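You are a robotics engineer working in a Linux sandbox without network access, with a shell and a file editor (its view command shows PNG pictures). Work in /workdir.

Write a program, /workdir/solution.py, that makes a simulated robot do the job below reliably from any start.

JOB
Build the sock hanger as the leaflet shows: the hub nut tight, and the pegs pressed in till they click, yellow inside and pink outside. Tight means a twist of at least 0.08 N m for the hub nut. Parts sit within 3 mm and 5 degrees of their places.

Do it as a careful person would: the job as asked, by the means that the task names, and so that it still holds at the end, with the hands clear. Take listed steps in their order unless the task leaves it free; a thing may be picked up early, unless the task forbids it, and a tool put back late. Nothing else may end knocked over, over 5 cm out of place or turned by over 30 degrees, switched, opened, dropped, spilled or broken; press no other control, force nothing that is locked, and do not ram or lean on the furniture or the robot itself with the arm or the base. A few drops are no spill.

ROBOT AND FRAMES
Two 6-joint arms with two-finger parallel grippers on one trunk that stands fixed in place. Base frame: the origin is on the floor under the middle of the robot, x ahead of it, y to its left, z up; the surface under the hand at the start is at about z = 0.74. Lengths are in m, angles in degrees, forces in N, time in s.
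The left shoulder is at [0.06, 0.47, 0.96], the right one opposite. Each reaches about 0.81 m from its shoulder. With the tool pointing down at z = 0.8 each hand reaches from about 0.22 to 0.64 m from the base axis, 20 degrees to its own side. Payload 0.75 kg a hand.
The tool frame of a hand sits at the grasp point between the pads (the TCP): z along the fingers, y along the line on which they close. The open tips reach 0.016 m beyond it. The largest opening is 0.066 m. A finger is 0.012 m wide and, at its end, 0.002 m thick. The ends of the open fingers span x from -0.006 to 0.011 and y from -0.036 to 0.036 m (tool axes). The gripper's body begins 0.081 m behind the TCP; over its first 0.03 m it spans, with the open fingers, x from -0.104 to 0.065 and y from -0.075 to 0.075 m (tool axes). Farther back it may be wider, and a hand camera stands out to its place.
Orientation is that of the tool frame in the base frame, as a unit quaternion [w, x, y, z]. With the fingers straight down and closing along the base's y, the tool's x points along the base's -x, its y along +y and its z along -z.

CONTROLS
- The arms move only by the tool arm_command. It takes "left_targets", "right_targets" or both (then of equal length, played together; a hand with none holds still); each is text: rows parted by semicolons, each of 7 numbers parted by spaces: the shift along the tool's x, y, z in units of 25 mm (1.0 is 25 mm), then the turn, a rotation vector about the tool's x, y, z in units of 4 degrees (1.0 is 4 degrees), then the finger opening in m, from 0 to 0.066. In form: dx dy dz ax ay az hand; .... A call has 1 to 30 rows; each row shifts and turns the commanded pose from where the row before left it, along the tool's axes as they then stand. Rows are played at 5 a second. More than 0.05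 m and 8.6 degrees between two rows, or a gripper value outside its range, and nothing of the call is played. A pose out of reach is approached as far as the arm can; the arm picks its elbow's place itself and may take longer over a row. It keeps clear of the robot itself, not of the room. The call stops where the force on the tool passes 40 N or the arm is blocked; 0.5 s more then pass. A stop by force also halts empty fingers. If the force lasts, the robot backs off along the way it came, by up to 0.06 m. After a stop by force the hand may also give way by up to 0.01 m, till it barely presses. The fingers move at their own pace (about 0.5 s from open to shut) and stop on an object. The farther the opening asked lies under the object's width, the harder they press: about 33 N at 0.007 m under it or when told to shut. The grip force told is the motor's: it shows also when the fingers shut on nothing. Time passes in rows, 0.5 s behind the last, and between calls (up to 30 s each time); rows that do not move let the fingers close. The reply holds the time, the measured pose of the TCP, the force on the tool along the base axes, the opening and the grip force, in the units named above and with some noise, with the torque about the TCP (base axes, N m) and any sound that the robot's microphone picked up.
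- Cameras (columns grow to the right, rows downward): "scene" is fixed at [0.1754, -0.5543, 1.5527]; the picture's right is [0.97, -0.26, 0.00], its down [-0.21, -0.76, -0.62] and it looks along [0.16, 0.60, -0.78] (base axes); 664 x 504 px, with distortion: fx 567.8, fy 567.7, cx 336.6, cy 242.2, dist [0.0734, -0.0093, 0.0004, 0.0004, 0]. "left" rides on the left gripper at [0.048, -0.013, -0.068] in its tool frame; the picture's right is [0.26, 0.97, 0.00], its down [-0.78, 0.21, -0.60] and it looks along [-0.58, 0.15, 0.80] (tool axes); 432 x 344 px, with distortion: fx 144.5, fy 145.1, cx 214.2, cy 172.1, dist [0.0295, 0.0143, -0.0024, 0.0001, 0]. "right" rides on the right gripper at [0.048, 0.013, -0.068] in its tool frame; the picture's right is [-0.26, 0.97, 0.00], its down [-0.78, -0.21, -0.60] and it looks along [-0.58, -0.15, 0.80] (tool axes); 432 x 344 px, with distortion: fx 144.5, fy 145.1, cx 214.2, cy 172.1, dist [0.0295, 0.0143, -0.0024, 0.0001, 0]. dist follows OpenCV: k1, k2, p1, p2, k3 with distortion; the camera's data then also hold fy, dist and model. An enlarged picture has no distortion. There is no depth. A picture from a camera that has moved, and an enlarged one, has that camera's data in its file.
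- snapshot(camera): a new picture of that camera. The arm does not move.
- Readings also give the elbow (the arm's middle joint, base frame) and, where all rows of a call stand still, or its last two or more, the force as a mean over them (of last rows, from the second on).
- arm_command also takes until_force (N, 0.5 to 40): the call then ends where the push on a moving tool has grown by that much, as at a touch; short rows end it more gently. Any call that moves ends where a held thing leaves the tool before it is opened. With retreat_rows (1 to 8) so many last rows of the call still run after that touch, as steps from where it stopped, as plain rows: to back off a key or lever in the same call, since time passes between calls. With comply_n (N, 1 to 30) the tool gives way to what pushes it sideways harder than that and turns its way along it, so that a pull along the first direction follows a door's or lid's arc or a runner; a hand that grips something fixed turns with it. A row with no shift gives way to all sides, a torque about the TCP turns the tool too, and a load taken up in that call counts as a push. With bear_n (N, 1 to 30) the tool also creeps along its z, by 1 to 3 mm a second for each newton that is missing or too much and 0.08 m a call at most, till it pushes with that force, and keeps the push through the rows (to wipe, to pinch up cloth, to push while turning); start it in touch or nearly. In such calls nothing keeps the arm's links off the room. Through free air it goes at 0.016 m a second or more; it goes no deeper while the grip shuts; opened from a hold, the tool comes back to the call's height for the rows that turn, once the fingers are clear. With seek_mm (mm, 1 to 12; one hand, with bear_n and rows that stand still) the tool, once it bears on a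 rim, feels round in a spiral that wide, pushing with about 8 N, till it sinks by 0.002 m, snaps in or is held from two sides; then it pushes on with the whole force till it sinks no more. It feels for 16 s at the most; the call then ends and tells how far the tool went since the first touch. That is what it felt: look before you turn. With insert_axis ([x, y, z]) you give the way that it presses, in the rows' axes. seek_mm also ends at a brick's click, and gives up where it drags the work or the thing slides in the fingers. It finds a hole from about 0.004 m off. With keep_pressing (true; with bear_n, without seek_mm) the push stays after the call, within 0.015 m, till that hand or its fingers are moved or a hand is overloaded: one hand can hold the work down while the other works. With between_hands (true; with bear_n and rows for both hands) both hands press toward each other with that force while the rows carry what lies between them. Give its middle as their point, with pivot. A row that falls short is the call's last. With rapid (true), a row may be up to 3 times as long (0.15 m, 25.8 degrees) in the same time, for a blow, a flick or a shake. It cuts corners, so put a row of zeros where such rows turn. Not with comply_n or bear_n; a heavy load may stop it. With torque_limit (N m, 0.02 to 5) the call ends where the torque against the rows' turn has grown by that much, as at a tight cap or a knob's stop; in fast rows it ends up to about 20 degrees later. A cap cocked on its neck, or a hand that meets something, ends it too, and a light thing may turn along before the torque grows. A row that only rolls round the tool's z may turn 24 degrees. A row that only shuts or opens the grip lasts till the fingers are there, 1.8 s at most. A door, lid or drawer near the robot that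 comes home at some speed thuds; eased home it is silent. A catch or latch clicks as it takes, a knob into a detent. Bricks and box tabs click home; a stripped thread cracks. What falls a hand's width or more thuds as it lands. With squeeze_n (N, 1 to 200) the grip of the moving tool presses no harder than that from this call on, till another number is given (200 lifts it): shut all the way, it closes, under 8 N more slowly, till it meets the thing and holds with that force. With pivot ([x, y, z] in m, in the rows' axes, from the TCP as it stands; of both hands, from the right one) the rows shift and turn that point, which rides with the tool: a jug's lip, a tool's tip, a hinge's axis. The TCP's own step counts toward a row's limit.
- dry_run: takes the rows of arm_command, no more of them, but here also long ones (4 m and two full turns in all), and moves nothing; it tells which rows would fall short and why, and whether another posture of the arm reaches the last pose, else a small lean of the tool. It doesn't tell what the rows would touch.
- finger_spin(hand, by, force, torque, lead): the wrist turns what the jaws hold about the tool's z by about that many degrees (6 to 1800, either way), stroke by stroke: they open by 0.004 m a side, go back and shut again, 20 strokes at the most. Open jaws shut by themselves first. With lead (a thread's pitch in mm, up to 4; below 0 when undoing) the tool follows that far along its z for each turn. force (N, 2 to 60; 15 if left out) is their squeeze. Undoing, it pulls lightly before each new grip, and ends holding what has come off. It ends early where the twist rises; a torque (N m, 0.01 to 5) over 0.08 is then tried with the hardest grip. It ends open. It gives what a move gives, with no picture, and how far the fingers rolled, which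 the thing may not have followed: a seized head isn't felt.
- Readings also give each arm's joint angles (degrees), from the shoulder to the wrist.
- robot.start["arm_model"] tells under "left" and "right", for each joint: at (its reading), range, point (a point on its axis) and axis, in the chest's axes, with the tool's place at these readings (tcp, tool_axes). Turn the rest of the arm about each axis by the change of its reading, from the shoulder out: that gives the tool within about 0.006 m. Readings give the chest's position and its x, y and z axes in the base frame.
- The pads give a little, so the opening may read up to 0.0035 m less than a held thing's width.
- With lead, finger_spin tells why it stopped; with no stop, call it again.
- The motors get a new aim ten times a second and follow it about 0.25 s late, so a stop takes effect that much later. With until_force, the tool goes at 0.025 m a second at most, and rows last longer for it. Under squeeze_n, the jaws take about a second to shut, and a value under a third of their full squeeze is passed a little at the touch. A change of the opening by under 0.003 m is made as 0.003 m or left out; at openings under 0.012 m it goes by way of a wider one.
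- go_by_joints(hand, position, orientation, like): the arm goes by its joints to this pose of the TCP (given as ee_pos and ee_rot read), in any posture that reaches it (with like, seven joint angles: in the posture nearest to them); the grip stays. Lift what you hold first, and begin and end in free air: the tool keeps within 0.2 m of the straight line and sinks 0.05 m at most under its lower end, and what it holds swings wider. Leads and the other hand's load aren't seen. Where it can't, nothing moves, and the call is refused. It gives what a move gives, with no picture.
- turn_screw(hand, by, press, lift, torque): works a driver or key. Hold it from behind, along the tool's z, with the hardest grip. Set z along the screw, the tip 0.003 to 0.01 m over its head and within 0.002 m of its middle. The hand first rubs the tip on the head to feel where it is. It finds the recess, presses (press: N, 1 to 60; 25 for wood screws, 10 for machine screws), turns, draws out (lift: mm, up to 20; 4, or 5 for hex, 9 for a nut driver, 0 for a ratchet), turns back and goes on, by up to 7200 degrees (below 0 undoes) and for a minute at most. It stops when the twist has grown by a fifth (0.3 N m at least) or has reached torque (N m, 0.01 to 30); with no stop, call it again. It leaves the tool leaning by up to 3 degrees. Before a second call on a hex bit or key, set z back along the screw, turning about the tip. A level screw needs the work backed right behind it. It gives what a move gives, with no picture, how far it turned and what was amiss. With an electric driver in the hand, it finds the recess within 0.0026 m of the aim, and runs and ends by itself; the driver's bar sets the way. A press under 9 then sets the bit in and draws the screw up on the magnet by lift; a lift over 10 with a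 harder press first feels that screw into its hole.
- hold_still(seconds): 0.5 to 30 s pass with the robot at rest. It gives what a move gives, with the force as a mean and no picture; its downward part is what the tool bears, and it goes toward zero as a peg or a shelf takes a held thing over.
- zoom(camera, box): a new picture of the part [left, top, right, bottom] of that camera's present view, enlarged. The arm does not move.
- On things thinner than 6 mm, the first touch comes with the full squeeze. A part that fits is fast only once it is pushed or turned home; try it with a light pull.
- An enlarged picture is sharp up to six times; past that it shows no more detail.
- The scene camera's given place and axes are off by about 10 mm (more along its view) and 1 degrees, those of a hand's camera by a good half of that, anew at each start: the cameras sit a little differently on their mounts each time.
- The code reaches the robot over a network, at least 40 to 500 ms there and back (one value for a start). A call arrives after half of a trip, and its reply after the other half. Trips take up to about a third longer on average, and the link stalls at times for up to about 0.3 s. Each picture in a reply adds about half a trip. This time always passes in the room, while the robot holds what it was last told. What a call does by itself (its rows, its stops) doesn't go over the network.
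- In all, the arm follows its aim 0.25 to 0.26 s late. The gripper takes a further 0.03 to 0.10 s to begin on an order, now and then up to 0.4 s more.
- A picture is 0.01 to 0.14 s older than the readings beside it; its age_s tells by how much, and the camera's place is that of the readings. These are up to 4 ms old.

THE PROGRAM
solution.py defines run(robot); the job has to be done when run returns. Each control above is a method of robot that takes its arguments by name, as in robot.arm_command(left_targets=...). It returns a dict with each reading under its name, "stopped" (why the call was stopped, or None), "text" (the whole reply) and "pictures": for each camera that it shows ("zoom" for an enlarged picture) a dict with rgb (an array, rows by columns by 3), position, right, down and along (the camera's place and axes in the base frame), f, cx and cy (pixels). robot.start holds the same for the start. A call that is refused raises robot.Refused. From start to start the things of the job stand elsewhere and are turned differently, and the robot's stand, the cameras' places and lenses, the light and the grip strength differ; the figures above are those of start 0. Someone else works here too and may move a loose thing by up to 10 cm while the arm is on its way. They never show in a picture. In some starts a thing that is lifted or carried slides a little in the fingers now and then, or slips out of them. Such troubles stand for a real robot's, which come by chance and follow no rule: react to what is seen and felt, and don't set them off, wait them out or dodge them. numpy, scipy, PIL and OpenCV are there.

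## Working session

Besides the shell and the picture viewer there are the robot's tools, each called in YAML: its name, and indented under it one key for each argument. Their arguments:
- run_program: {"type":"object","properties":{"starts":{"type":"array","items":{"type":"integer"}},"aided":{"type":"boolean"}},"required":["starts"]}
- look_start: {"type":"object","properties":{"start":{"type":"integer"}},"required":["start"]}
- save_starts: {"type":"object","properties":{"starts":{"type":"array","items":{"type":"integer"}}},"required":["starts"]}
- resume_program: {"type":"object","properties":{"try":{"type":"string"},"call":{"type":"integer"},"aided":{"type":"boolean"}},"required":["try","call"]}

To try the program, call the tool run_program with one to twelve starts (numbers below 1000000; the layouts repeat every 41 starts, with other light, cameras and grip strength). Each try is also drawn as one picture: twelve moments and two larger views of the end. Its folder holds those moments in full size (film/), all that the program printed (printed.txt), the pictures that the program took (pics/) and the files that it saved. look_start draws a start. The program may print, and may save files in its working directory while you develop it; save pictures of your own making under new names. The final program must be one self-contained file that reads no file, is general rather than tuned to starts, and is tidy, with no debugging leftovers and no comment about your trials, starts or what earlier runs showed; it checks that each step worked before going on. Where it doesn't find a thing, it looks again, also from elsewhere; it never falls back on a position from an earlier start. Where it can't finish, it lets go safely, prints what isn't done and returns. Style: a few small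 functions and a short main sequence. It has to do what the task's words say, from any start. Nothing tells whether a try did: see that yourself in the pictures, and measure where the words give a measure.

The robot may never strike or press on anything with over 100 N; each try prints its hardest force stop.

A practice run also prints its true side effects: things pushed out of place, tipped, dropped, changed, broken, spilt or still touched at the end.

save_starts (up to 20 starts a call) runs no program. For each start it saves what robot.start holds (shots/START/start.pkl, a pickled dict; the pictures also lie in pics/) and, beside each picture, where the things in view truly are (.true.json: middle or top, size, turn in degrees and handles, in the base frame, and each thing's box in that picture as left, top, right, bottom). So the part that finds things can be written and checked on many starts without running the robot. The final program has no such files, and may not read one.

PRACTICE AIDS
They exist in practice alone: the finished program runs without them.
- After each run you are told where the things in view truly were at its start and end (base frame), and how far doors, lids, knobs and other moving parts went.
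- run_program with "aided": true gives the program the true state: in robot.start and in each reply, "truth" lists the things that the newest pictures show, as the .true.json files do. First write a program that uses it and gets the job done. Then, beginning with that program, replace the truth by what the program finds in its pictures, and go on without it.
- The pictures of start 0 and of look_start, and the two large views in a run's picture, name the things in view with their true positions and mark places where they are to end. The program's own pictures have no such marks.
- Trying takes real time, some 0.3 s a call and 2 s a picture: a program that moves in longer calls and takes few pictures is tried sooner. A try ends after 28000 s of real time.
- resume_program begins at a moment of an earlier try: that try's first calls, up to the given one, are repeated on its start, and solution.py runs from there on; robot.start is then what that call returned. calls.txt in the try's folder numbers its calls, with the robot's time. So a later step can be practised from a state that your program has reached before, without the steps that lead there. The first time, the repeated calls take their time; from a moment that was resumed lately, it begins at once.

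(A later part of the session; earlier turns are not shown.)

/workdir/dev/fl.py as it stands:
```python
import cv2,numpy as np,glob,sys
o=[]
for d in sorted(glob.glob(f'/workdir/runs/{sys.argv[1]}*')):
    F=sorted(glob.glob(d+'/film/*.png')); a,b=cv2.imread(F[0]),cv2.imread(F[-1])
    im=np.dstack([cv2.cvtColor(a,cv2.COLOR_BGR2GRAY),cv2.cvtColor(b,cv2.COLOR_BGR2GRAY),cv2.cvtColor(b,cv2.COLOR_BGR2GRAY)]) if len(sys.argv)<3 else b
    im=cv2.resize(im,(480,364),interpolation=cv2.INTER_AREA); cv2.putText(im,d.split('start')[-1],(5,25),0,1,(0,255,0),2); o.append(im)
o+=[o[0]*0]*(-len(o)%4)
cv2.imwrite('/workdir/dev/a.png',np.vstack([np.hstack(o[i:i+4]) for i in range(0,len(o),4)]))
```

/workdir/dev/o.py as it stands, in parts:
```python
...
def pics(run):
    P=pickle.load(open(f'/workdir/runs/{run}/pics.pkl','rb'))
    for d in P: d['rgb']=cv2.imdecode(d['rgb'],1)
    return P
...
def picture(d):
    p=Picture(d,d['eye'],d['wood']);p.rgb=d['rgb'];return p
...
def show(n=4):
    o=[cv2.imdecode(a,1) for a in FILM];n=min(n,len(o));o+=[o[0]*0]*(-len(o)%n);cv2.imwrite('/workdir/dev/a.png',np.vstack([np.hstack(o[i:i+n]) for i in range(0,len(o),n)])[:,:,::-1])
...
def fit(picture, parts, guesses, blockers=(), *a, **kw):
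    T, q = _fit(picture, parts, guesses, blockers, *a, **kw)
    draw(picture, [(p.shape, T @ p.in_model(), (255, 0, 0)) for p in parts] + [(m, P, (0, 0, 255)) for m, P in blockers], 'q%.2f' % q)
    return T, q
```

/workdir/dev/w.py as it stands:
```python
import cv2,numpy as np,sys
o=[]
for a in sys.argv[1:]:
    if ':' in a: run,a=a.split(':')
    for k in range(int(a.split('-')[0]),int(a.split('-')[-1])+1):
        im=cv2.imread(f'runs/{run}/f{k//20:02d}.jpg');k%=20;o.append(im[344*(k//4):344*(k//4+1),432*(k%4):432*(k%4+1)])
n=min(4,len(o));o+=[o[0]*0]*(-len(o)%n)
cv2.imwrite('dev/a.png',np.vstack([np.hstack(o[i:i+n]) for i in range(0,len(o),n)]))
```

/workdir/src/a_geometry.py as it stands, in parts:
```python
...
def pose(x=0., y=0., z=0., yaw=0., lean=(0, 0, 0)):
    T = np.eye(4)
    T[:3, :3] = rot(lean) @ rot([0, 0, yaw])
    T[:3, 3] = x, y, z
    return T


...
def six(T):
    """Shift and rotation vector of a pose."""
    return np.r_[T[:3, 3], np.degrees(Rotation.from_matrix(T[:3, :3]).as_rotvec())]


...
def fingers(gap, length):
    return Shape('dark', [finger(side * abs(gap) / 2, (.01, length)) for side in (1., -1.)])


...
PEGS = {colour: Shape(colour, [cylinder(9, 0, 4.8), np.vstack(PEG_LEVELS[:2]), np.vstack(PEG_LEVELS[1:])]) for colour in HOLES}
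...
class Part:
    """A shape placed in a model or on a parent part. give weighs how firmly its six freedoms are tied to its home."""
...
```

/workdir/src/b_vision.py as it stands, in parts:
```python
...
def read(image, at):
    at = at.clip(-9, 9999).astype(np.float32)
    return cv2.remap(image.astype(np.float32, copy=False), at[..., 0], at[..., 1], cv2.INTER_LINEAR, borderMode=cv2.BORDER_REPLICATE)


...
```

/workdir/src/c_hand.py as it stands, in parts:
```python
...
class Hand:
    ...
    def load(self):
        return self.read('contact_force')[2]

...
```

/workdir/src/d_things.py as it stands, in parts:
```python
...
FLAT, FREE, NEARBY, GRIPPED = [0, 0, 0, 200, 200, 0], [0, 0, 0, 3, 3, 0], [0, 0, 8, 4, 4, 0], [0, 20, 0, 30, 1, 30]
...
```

```bash
cd /workdir; python dev/chk.py 044; python dev/fl.py 044; grep -n -B45 -m1 "trying again" runs/044_start29/log.txt | cut -c1-200
```

```text
044_start11 6 swing [-1.  1.  1.  2.  1. -1.] nut [] pegs 9
    yellow off [0.9 0.9 1.  1.1 2.3] yaw [ 0. -2.  0.  0.  1.] z 783.0 tilt 0.0
    pink off [1.5 1.1 3.1 3.9] yaw [ 0. -1.  0.  2.] z 783.0 tilt 0.0
044_start17 6 swing [-1.  1. -4.  8.  8.  7.] nut [] pegs 9
    yellow off [ 7.4  7.4  8.6  2.4 34.5] yaw [ 8.  8. 10. -4. 25.] z 783.0 tilt 109.0
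    pink off [235.  225.1  87.8 224.1] yaw [50. 47. 53. 50.] z 783.0 tilt 0.0
044_start18 6 swing [ 0.  0. -1.  0.  0.  1.] nut [] pegs 9
    yellow off [0.7 0.4 1.  0.2 1.5] yaw [-1.  2.  0.  0.  2.] z 783.0 tilt 1.0
    pink off [1.1 0.6 0.8 1.1] yaw [-1.  1.  1.  0.] z 784.0 tilt 1.0
044_start2 6 swing [-1. -1.  1.  1.  0. -1.] nut [] pegs 9
    yellow off [0.6 1.  0.9 0.5 0.2] yaw [-2. -1. -1.  0.  0.] z 783.0 tilt 0.0
    pink off [1.6 1.  0.8 1. ] yaw [ 1. -1. -1. -1.] z 783.0 tilt 1.0
044_start21 6 swing [ 0. -1.  1. -1.  0.  0.] nut [] pegs 9
    yellow off [1.1 0.3 0.  0.4 0.5] yaw [-2.  0.  4.  1.  2.] z 783.0 tilt 1.0
    pink off [2.6 1.4 0.5 2.7] yaw [ 0.  2.  1. -1.] z 784.0 tilt 1.0
044_start25 6 swing [1. 0. 0. 1. 1. 0.] nut [] pegs 9
    yellow off [0.7 1.2 0.7 1.5 0.9] yaw [0. 1. 0. 1. 1.] z 783.0 tilt 1.0
    pink off [0.9 1.9 2.  2.5] yaw [-1.  0.  1.  0.] z 783.0 tilt 1.0
044_start27 6 swing [-1.  1.  0.  1.  0.  0.] nut [] pegs 9
    yellow off [0.5 0.7 0.4 0.2 0.3] yaw [ 3.  0. -1. -1.  0.] z 784.0 tilt 0.0
    pink off [0.6 0.7 0.9 1.8] yaw [0. 0. 0. 1.] z 783.0 tilt 0.0
044_start29 6 swing [  1.  17.  -5. -12.  21.  13.] nut [] pegs 9
    yellow off [211.8 135.4 163.5 199.6 108.4] yaw [ 9. 69. 69. 50.  9.] z 783.0 tilt 93.0
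    pink off [225.2 146.7  98.7 182.8] yaw [69. 69.  9. 69.] z 783.0 tilt 0.0
044_start32 6 swing [1. 0. 1. 0. 0. 0.] nut [] pegs 9
    yellow off [0.8 0.5 0.8 0.5 1.3] yaw [2. 0. 1. 1. 0.] z 783.0 tilt 1.0
    pink off [0.8 1.4 2.4 0.8] yaw [-1.  1.  1.  1.] z 783.0 tilt 1.0
044_start37 6 swing [ 0.  1. -1.  0.  0.  0.] nut [] pegs 9
    yellow off [0.3 0.5 0.4 1.1 1. ] yaw [ 0. -2.  0.  0. -1.] z 783.0 tilt 0.0
    pink off [1.3 1.3 0.7 0.3] yaw [0. 2. 1. 1.] z 783.0 tilt 1.0
044_start5 6 swing [ 0. -2.  0.  0.  1. -1.] nut [] pegs 9
    yellow off [1.5 0.9 1.3 2.2 0.7] yaw [ 1.  0.  0. -1. -1.] z 784.0 tilt 1.0
    pink off [1.8 3.1 1.  3.3] yaw [-1. -2.  0. -1.] z 783.0 tilt 1.0
044_start9 6 swing [-1. -1. -1.  0. -1.  0.] nut [] pegs 9
    yellow off [0.7 0.5 0.5 1.  0.6] yaw [-1. -1.  0.  0.  0.] z 784.0 tilt 1.0
    pink off [1.3 1.4 1.4 1.9] yaw [ 0.  0.  0. -1.] z 783.0 tilt 1.0
117- inspect hub f249 t1064 [438.2 241. ] True q0.84 left [440.8 239.1 739.8] -160 [-2.2 -3.8  1.8  1.5  0.1 -0.7]
118-  hover f251 t1082 left hub q0.77 lean 0 stretch 451 off [-0.4 -0.4  0.5]
119-  screw f251 t1089 True 300 roll -149 z 770.6 8.0
120- inspect hub f254 t1107 [441.3 237.8] True q0.83 left [444.4 235.8 740. ] -161 [-1.3 -4.7  6.6  6.   3.7 -0.5]
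121-  hover f256 t1124 left hub q0.77 lean 0 stretch 456 off [ 0.3 -0.2 -0. ]
122-  screw f256 t1130 True 300 roll -149 z 768.5 7.000000000000001
123- inspect hub f259 t1150 [444.5 234.8] True q0.82 left [447.7 232.5 740. ] -163 [-1.1 -5.8 11.6 10.2  7.1 -0.3]
124-  hover f261 t1168 left hub q0.75 lean 0 stretch 460 off [-0.3 -0.3  0.6]
125-  screw f261 t1174 True 300 roll -148 z 768.1 9.0
126- inspect hub f264 t1193 [447.9 231.1] True q0.82 left [450.7 228.3 739.8] -164 [-0.8 -7.4 13.7 13.2 10.  -0.6]
127-  hover f266 t1211 left hub q0.77 lean 0 stretch 467 off [ 0.9  0.4 -0.3]
128-  screw f266 t1216 True 300 roll -149 z 766.1 4.0
129- inspect hub f269 t1236 [451.1 227.2] True q0.82 left [455.7 224.2 740.2] -167 [ 0.4 -7.9 14.1 13.9 13.5  0.9]
130-  hover f271 t1254 left hub q0.77 lean 0 stretch 474 off [-0.   1.1  0.5]
131-  screw f271 t1261 True 300 roll -149 z 764.9 9.0
132- inspect hub f274 t1280 [455.5 222.9] True q0.84 left [460.7 220.5 740.1] -168 [-0.9 -9.6 13.8 13.3 13.3  1.6]
133-  hover f276 t1298 left hub q0.79 lean 0 stretch 480 off [1.  0.5 0.4]
134-   >> 1304.3 ['stopped in row 16 (left hand): the torque grew by the amount asked; the commanded pose is now the measured one']
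135-  screw f276 t1304 False 300 roll -91 z 764.1 -6.0
136- inspect hub f279 t1321 [460.8 219.7] True q0.84 left [464.1 213.6 739.3] 166 [7.1 7.7 7.3 6.8 7.8 7.7]
137-  choose_site f279 t1321 right [410.  50. 748.]
138-== set_peg call 807 t1321
139-   plan None calls 0 cpu 0.1 [ 440.6 -230. ] (20, 20)
140-   plan None calls 0 cpu 0.1 [ 440.6 -230. ] (999, 0)
141-  hover f281 t1356 left hub q0.76 lean 0 stretch 490 off [ 0.3 -0.2  0.2]
142-  take f281 t1364 left hub [463.7 213.7 756.4] q0.76 gap 29.5 lean 0 [-0.  -0.4  0.5]
143-  set_down f281 t1371 [ 1.5  2.4  3.5  0.5 -0.3  0. ] F-0
144-  put f281 t1377 [410.   50.  754.9] -73 height 14
145- inspect hub f284 t1386 [410.  50.] True q0.84 left [412.6  50.4 739.7] 40 [6.4 7.2 7.6 6.5 8.4 8.2]
146- inspect hub f287 t1401 [412.6  50.4] True q0.85 right [409.3  54.6 736.3] 40 [6.3 7.  7.6 6.2 8.3 8. ]
147-  hover f289 t1418 right peg board q0.85 lean 0 stretch 383 off [-0.6 -0.7  0.7]
148-  take f289 t1427 right peg board [ 393.5 -282.3  751.7] q0.85 gap 10.7 lean 0 [-0.8 -1.1 -0.4]
149-  compare f293 t1436 [-13.5  13.1  79.7] q0.47 0.86 F2 [-4.2  8.7 -1.4]
150-  compare f296 t1442 [-1.1 -1.8 22. ] q0.43 0.80 F2 [-4.2  8.7 -1.4]
151-  compare f299 t1447 [-1.1 -0.1 19.6] q0.41 0.81 F17 [-4.2  8.7 -1.4]
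152-  compare f302 t1452 [-0.4 -0.6 15.4] q0.48 0.84 F22 [-3.5  4.7 -1.4]
153-  compare f305 t1455 [-0.5 -0.6 15.4] q0.44 0.81 F28 [-3.5  4.7 -1.4]
154-  compare f308 t1459 [ 0.4 -1.1 12.6] q0.46 0.84 F36 [-2.4  1.9 -1.9]
155-  compare f312 t1471 [ 0.1  0.2 56.5] q0.35 0.84 F-3 [-2.4  1.9 -1.9]
156-  compare f315 t1476 [-8.7  3.  38.9] q0.30 0.88 F1 [-2.4  1.9 -1.9]
157-  compare f318 t1482 [-1.8  1.4  9.9] q0.40 0.80 F5 [-2.4  1.9 -1.9]
158-  compare f322 t1492 [-2.4  6.1 61.4] q0.46 0.85 F-3 [-4.2  8.9 -1.6]
159-  compare f325 t1498 [-7.3  3.  40.5] q0.49 0.81 F3 [-4.1  8.1 -1.3]
160-  compare f328 t1503 [-3.4  2.1 14.1] q0.41 0.81 F12 [-4.1  8.1 -1.3]
161-   tilt right f329 [-2.9  2.2] [1.5 3.2]
162:the hanger is not where it was; trying again
```

View /workdir/dev/a.png

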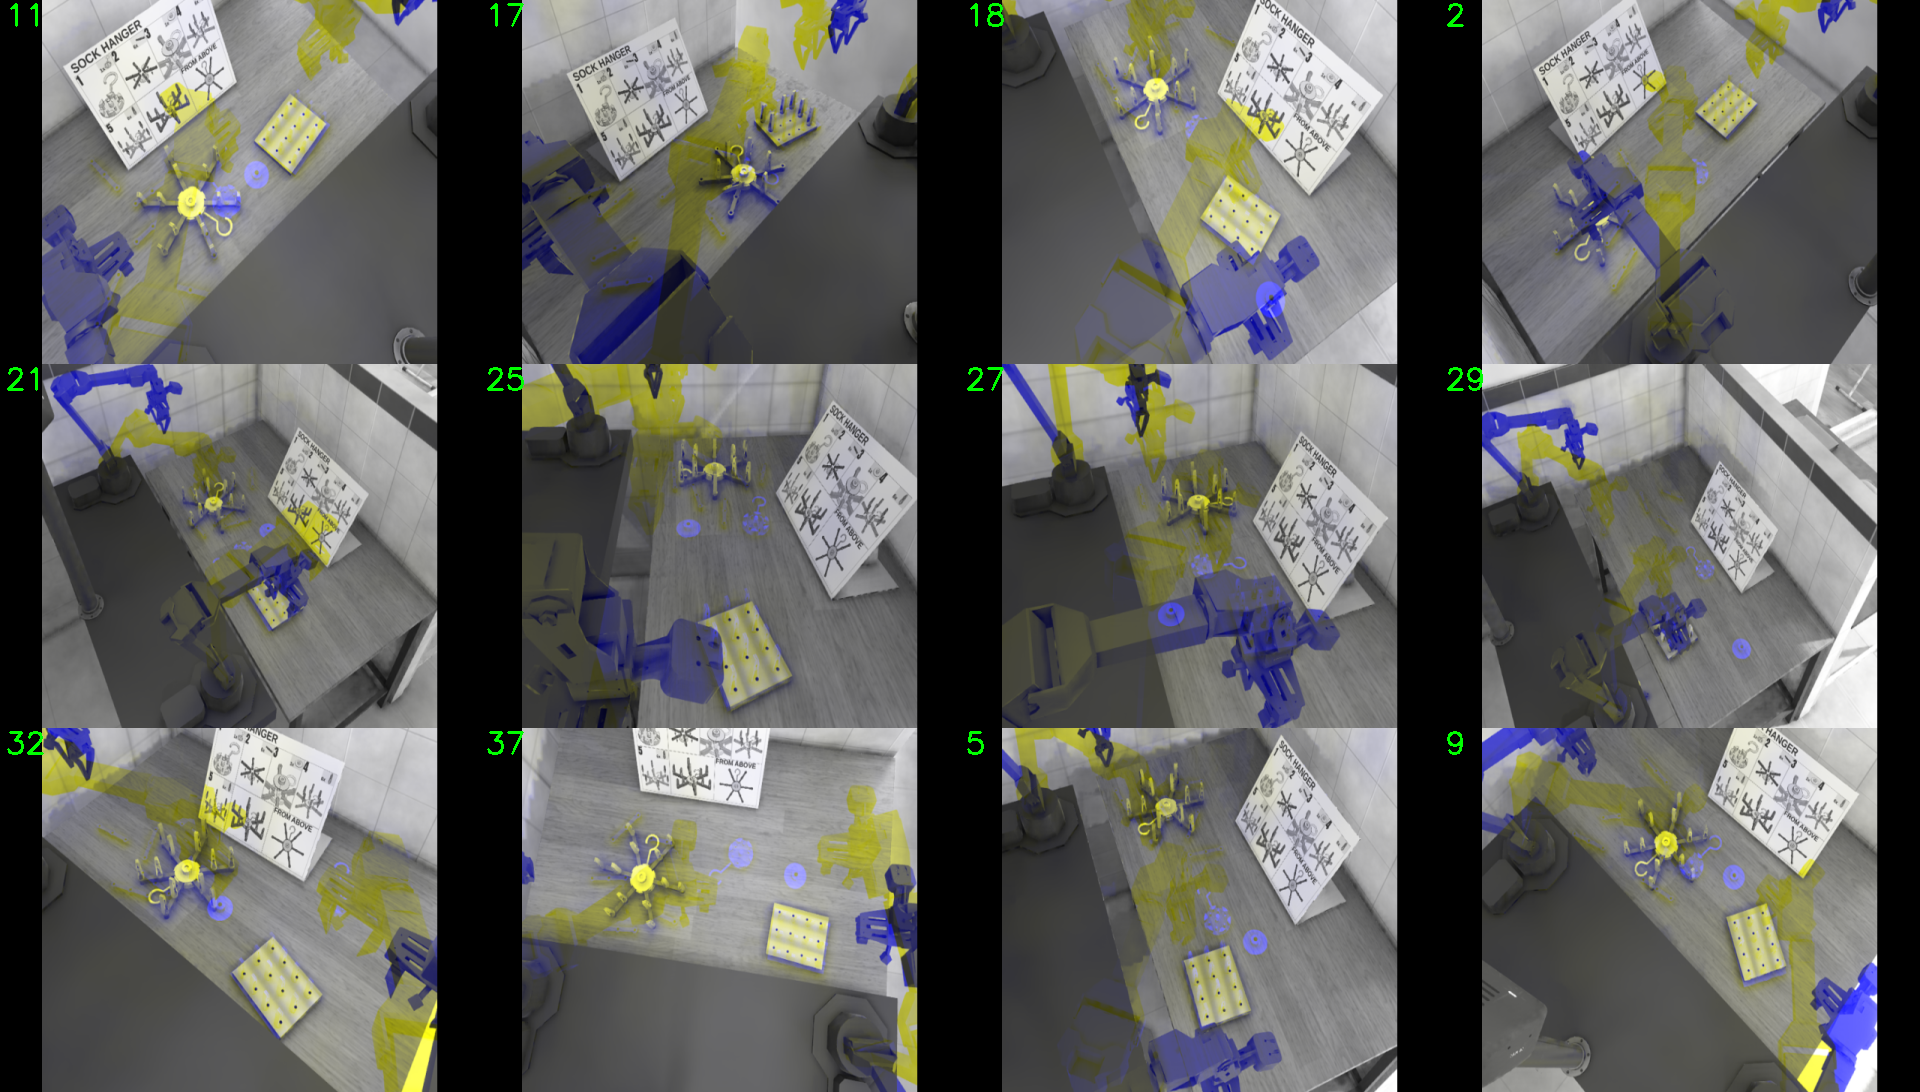

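```bash
cd /workdir; sed -n 160,175p runs/044_start29/log.txt | cut -c1-200; python dev/w.py 044_start29:287-294 044_start29:296-307
```

```text
  compare f328 t1503 [-3.4  2.1 14.1] q0.41 0.81 F12 [-4.1  8.1 -1.3]
   tilt right f329 [-2.9  2.2] [1.5 3.2]
the hanger is not where it was; trying again
== set_peg call 958 t1521
   >> 1526.7 ['heard: thud, thud']
 inspect hub f336 t1528 [401.1  47.6] False q0.45 [6.3 7.  1.6 8.7 5.  8. ]
 inspect hub f340 t1566 [ 620. -300.] False q0.39 [6.3 7.  1.6 8.7 5.  8. ]
 inspect hub f344 t1575 [ 690. -510.] False q0.27 [6.3 7.  1.6 8.7 5.  8. ]
 inspect hub f348 t1586 [250. -80.] False q0.21 [6.3 7.  1.6 8.7 5.  8. ]
   >> 1593.9 ['right hand out of reach, approached as far as the arm can: row 9 (row 9: the arm is stretched; short by 0.004 m and 0.0 degrees)']
 inspect hub f352 t1596 [265. 100.] False q0.24 [6.3 7.  1.6 8.7 5.  8. ]
 inspect hub f356 t1639 [ 707.5 -480. ] False q0.28 [6.3 7.  1.6 8.7 5.  8. ]
 inspect hub f360 t1647 [ 705. -365.] False q0.28 [6.3 7.  1.6 8.7 5.  8. ]
 inspect hub f364 t1657 [ 245. -375.] False q0.21 [6.3 7.  1.6 8.7 5.  8. ]
 inspect hub f368 t1667 [ 595. -325.] False q0.31 [6.3 7.  1.6 8.7 5.  8. ]
 inspect hub f372 t1704 [ 475. -495.] False q0.20 [6.3 7.  1.6 8.7 5.  8. ]
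```

View /workdir/dev/a.png

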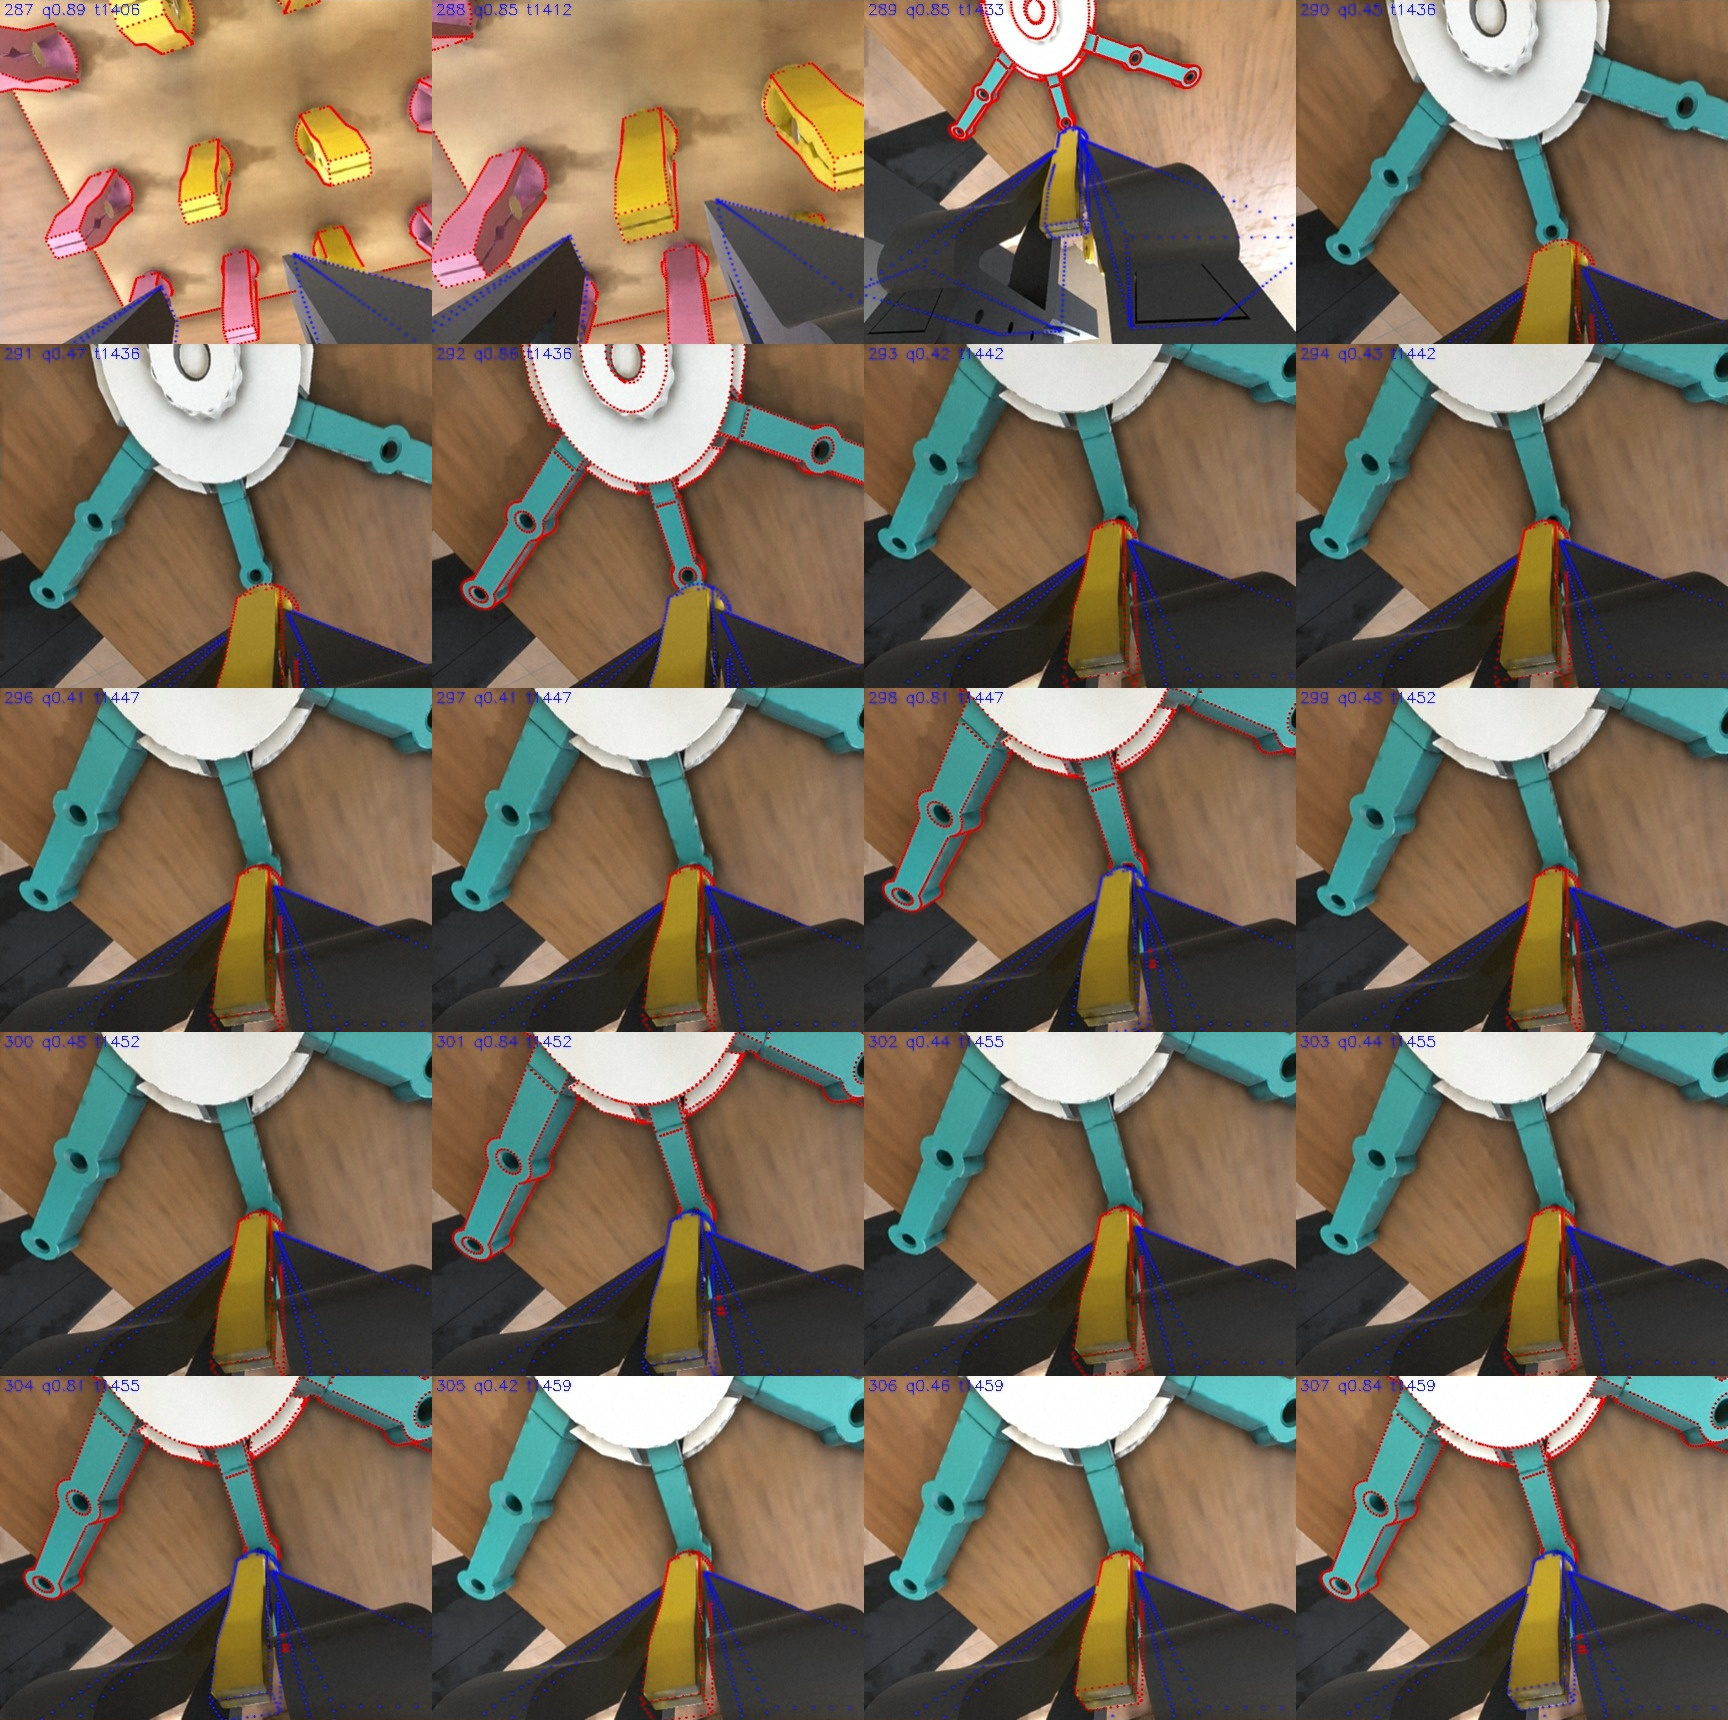

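```bash
cd /workdir; python dev/w.py 044_start29:308-335; cat dev/o.py; grep -h compare runs/044_start29/log.txt | head -40 | cut -c1-120
```

```text
import glob,json,pickle,time,sys
for f in sorted(glob.glob('/workdir/src/[a-y]_*.py')): exec(open(f).read())
from PIL import Image
np.set_printoptions(precision=1, suppress=True, linewidth=220)
def loadpic(f):
    d=json.load(open(f.replace('.png','.json')));d['rgb']=np.array(Image.open(f).convert('RGB'))
    eye=frame(np.c_[d['right'],d['down'],d['along']],1000*np.array(d['position']));return d,eye
def pics(run):
    P=pickle.load(open(f'/workdir/runs/{run}/pics.pkl','rb'))
    for d in P: d['rgb']=cv2.imdecode(d['rgb'],1)
    return P
class Fake:
    def __init__(s,d): s.d=d;s.held=None;s.wood=d['wood']
    def at(s): return s.d['at']
    def width(s): return s.d['gap']
    def straighten(s,T): print('  lean',lean_of(T));return level(T)
    blockers=Hand.blockers
def picture(d):
    p=Picture(d,d['eye'],d['wood']);p.rgb=d['rgb'];return p
run=None
exec(open('/workdir/src/z_debug.py').read().split('_pinit')[0])
def show(n=4):
    o=[cv2.imdecode(a,1) for a in FILM];n=min(n,len(o));o+=[o[0]*0]*(-len(o)%n);cv2.imwrite('/workdir/dev/a.png',np.vstack([np.hstack(o[i:i+n]) for i in range(0,len(o),n)])[:,:,::-1])
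_fit=fit
def fit(picture, parts, guesses, blockers=(), *a, **kw):
    T, q = _fit(picture, parts, guesses, blockers, *a, **kw)
    draw(picture, [(p.shape, T @ p.in_model(), (255, 0, 0)) for p in parts] + [(m, P, (0, 0, 255)) for m, P in blockers], 'q%.2f' % q)
    return T, q
  compare f46 t302 [ 5.8 -0.1 60.8] q0.78 0.85 F-2 [ 1.7  2.5 -0.3]
  compare f48 t307 [ 2.8  5.7 31.9] q0.83 0.83 F2 [ 1.7  1.9 -0.3]
  compare f50 t312 [-0.1 -0.4  7.5] q0.81 0.87 F2 [1.7 3.1 0.4]
  compare f52 t315 [-0.  -0.6  0.7] q0.85 0.88 F7 [1.7 3.1 0.4]
  compare f71 t379 [-4.2  2.9 61.9] q0.72 0.77 F1 [-0.2  2.1 -0. ]
  compare f73 t384 [-1.1  5.4 26.7] q0.85 0.78 F2 [-0.6  2.8  1.5]
  compare f75 t388 [-0.6 -0.2  7.1] q0.84 0.77 F1 [-0.7  3.1  1.6]
  compare f77 t392 [-0.2 -0.2  0.1] q0.83 0.75 F5 [-0.7  3.1  1.5]
  compare f96 t458 [ 2.8  2.  47.8] q0.79 0.82 F-2 [-1.4 -9.6  1.8]
  compare f98 t463 [ 1.4 -4.4 33.7] q0.90 0.81 F1 [-1.7 -9.5  2.9]
  compare f100 t468 [-0.3 -0.4  5.8] q0.86 0.85 F2 [-1.7 -9.6  3.2]
  compare f102 t471 [-0.4 -0.3 -0.5] q0.85 0.87 F4 [-1.8 -9.5  3. ]
  compare f133 t586 [-2.   1.3 61.2] q0.77 0.78 F1 [-1.5  4.9  1.5]
  compare f136 t592 [ 4.3 -1.6 25.9] q0.81 0.79 F0 [-1.6  4.8  1.9]
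  compare f138 t596 [-0.1 -0.3  6.8] q0.84 0.75 F2 [-1.6  5.2  2.1]
  compare f140 t600 [-0.2 -0.3  0.7] q0.86 0.74 F7 [-1.6  4.9  1.9]
  compare f171 t720 [ 0.2 -2.7 59.7] q0.72 0.66 F-2 [-0.1  4.7  1.6]
  compare f173 t725 [-2.2 -3.3 31.1] q0.82 0.70 F3 [-0.2  5.2  2.3]
  compare f175 t730 [0.  0.1 4.4] q0.90 0.82 F1 [-0.4  5.3  2.2]
  compare f177 t733 [-0.4 -0.1 -0. ] q0.88 0.83 F5 [-0.3  4.7  2. ]
  compare f218 t871 [ 1.5 11.1 61.5] q0.72 0.72 F-2 [-0.6  4.1  3.5]
  compare f220 t877 [-5.1 -3.1 31. ] q0.84 0.76 F1 [-0.9  5.1  5.1]
  compare f222 t881 [ 0.4 -0.3  5.8] q0.88 0.75 F1 [-0.9  5.7  5.3]
  compare f224 t885 [-0.4 -0.1  0.9] q0.85 0.71 F8 [-0.9  5.5  5.2]
  compare f237 t988 [-8.   0.5 61.1] q0.74 0.81 F-0 [-0.3  0.9 -0.2]
  compare f239 t993 [-0.3 -4.5 37.1] q0.84 0.82 F1 [-0.3  1.4  0.2]
  compare f241 t998 [ 0.3  0.5 10.7] q0.85 0.80 F7 [-0.3  1.4 -0. ]
  compare f293 t1436 [-13.5  13.1  79.7] q0.47 0.86 F2 [-4.2  8.7 -1.4]
  compare f296 t1442 [-1.1 -1.8 22. ] q0.43 0.80 F2 [-4.2  8.7 -1.4]
  compare f299 t1447 [-1.1 -0.1 19.6] q0.41 0.81 F17 [-4.2  8.7 -1.4]
  compare f302 t1452 [-0.4 -0.6 15.4] q0.48 0.84 F22 [-3.5  4.7 -1.4]
  compare f305 t1455 [-0.5 -0.6 15.4] q0.44 0.81 F28 [-3.5  4.7 -1.4]
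  compare f308 t1459 [ 0.4 -1.1 12.6] q0.46 0.84 F36 [-2.4  1.9 -1.9]
  compare f312 t1471 [ 0.1  0.2 56.5] q0.35 0.84 F-3 [-2.4  1.9 -1.9]
  compare f315 t1476 [-8.7  3.  38.9] q0.30 0.88 F1 [-2.4  1.9 -1.9]
  compare f318 t1482 [-1.8  1.4  9.9] q0.40 0.80 F5 [-2.4  1.9 -1.9]
  compare f322 t1492 [-2.4  6.1 61.4] q0.46 0.85 F-3 [-4.2  8.9 -1.6]
  compare f325 t1498 [-7.3  3.  40.5] q0.49 0.81 F3 [-4.1  8.1 -1.3]
  compare f328 t1503 [-3.4  2.1 14.1] q0.41 0.81 F12 [-4.1  8.1 -1.3]
```

View /workdir/dev/a.png

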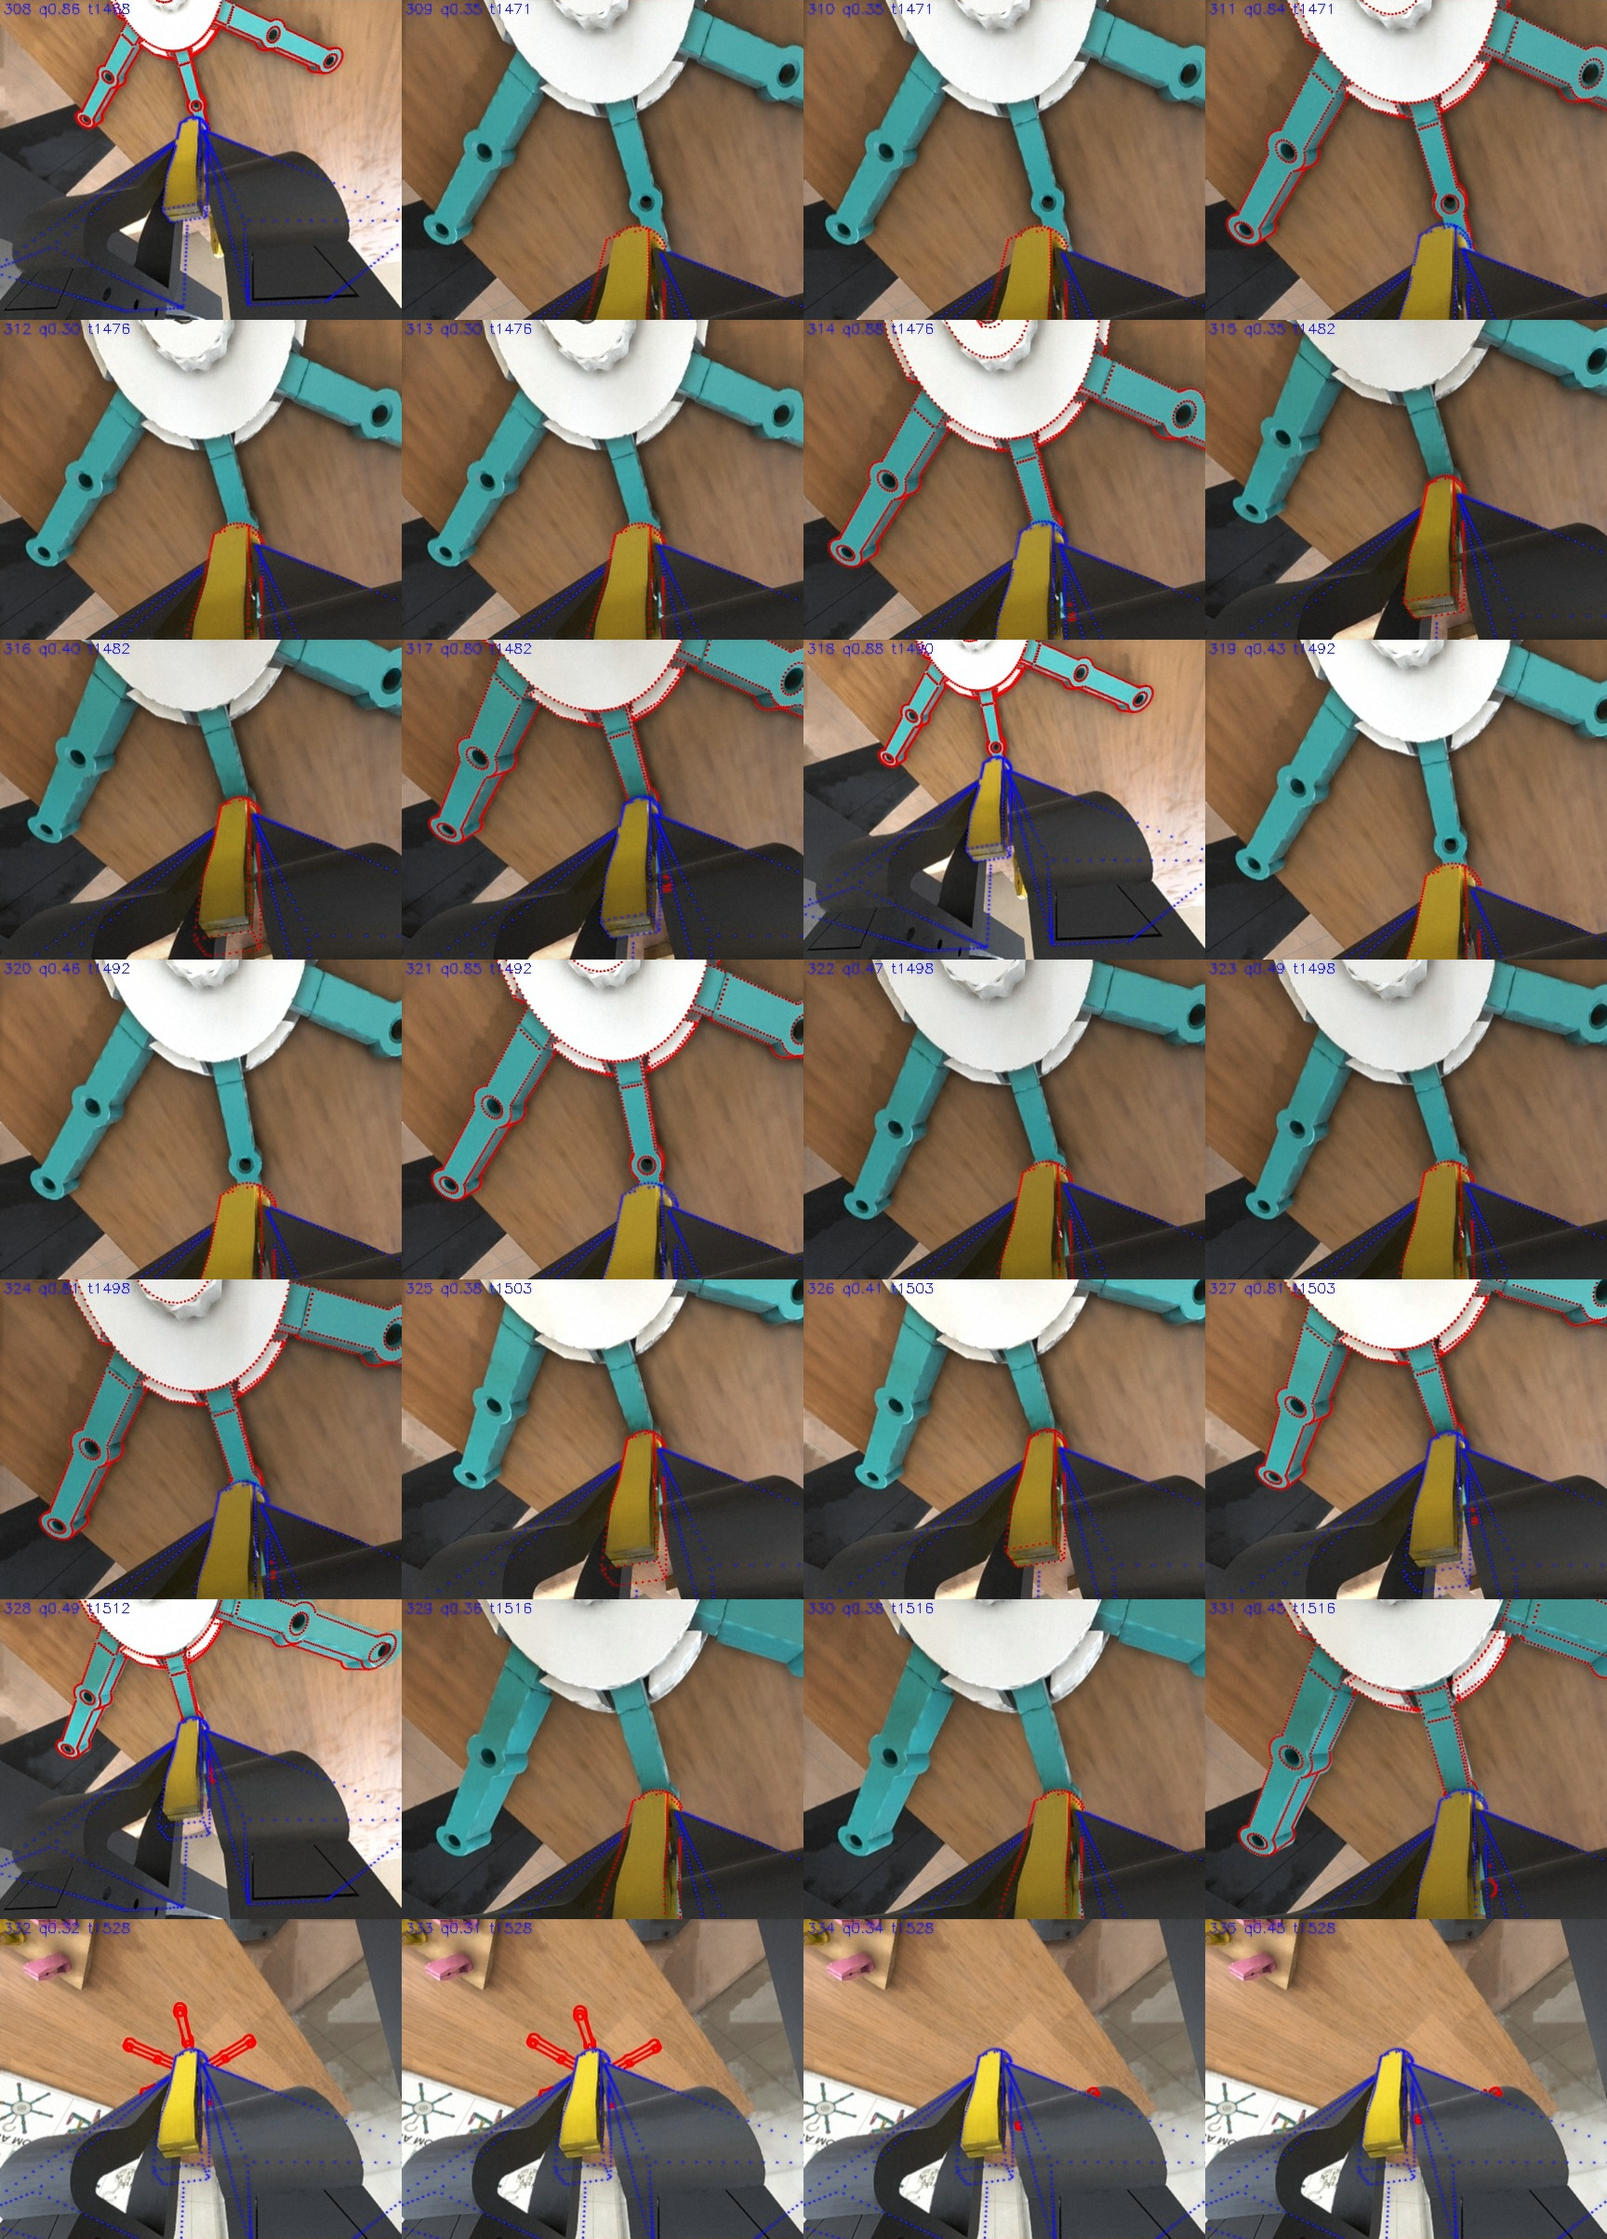

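```bash
cd /workdir; cat > dev/t2.py <<'E'
exec(open('/workdir/dev/o.py').read())
P=pics(sys.argv[1])
for d in P[:3]:
    if d['frame']<3:
        p=picture(d);print(d['side'],d['frame'])
S=pickle.load(open(f'/workdir/runs/{sys.argv[1]}/states.pkl','rb'))
first={}
for d in P:
    first.setdefault(d['side'],inv(d['at'])@d['eye'])
for k,side in enumerate(('left','right')):
    cam=S[0][2]['hands'][k]['camera'];print(side,'nominal',six(first[side]),'found',six(cam),'change',six(cam@inv(first[side])))
for d in P:
    if d['frame'] in map(int,sys.argv[2:]):
        p=picture(d);home=inv(pose(0,0,10,180))
        for give in (GRIPPED,[0,0,0,30,1,30],[0,0,0,1,1,1]):
            T,q=fit(p,[Part(PEGS['yellow'])],[d['at']@home],[(fingers(d['gap'],70),d['at'])],8,give,d['at']@home,100)
            print(d['frame'],q,six(inv(d['at']@home)@T))
show(3)
E
python dev/t2.py 044_start29 290 293 296; cp dev/a.png dev/b.png; python dev/w.py 044_start29:0-1 044_start18:0-1 041_start29:0-1 044_start17:0-1
```

```text
left 0
right 1
right 2
left nominal [ 44.8  12.2  84.2 117.3 -90.4 -29.9] found [ 45.6  14.6  88.6 117.3 -90.3 -29.9] change [ 0.8  2.4  4.4  0.  -0.   0. ]
right nominal [  44.   -12.    84.1   93.1 -121.   -40.2] found [  41.3  -13.3   79.4   93.1 -121.   -40.2] change [-2.8 -1.3 -4.7  0.  -0.  -0. ]
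290 0.51 [-4.2 -0.2  8.8  0.1 -1.4  0. ]
290 0.72 [-0.4 -2.8 -2.5  0.1 -1.3  0. ]
290 0.69 [-0.8 -2.6 -1.4  0.7 -0.2  0.3]
293 0.42857142857142855 [-4.  -0.4  6.7  0.1 -1.1  0. ]
293 0.8116883116883117 [-1.1 -2.9 -0.4  0.2  0.3 -0. ]
293 0.7973856209150327 [-1.1 -2.5 -0.7  0.9  0.8  0.5]
296 0.3815789473684211 [-3.5 -0.6  4.6  0.1 -1.1  0. ]
296 0.8076923076923077 [-1.2 -3.  -0.4  0.2  0.5 -0. ]
296 0.8366013071895425 [-1.1 -2.6 -0.7  0.8  0.9  0.6]
```

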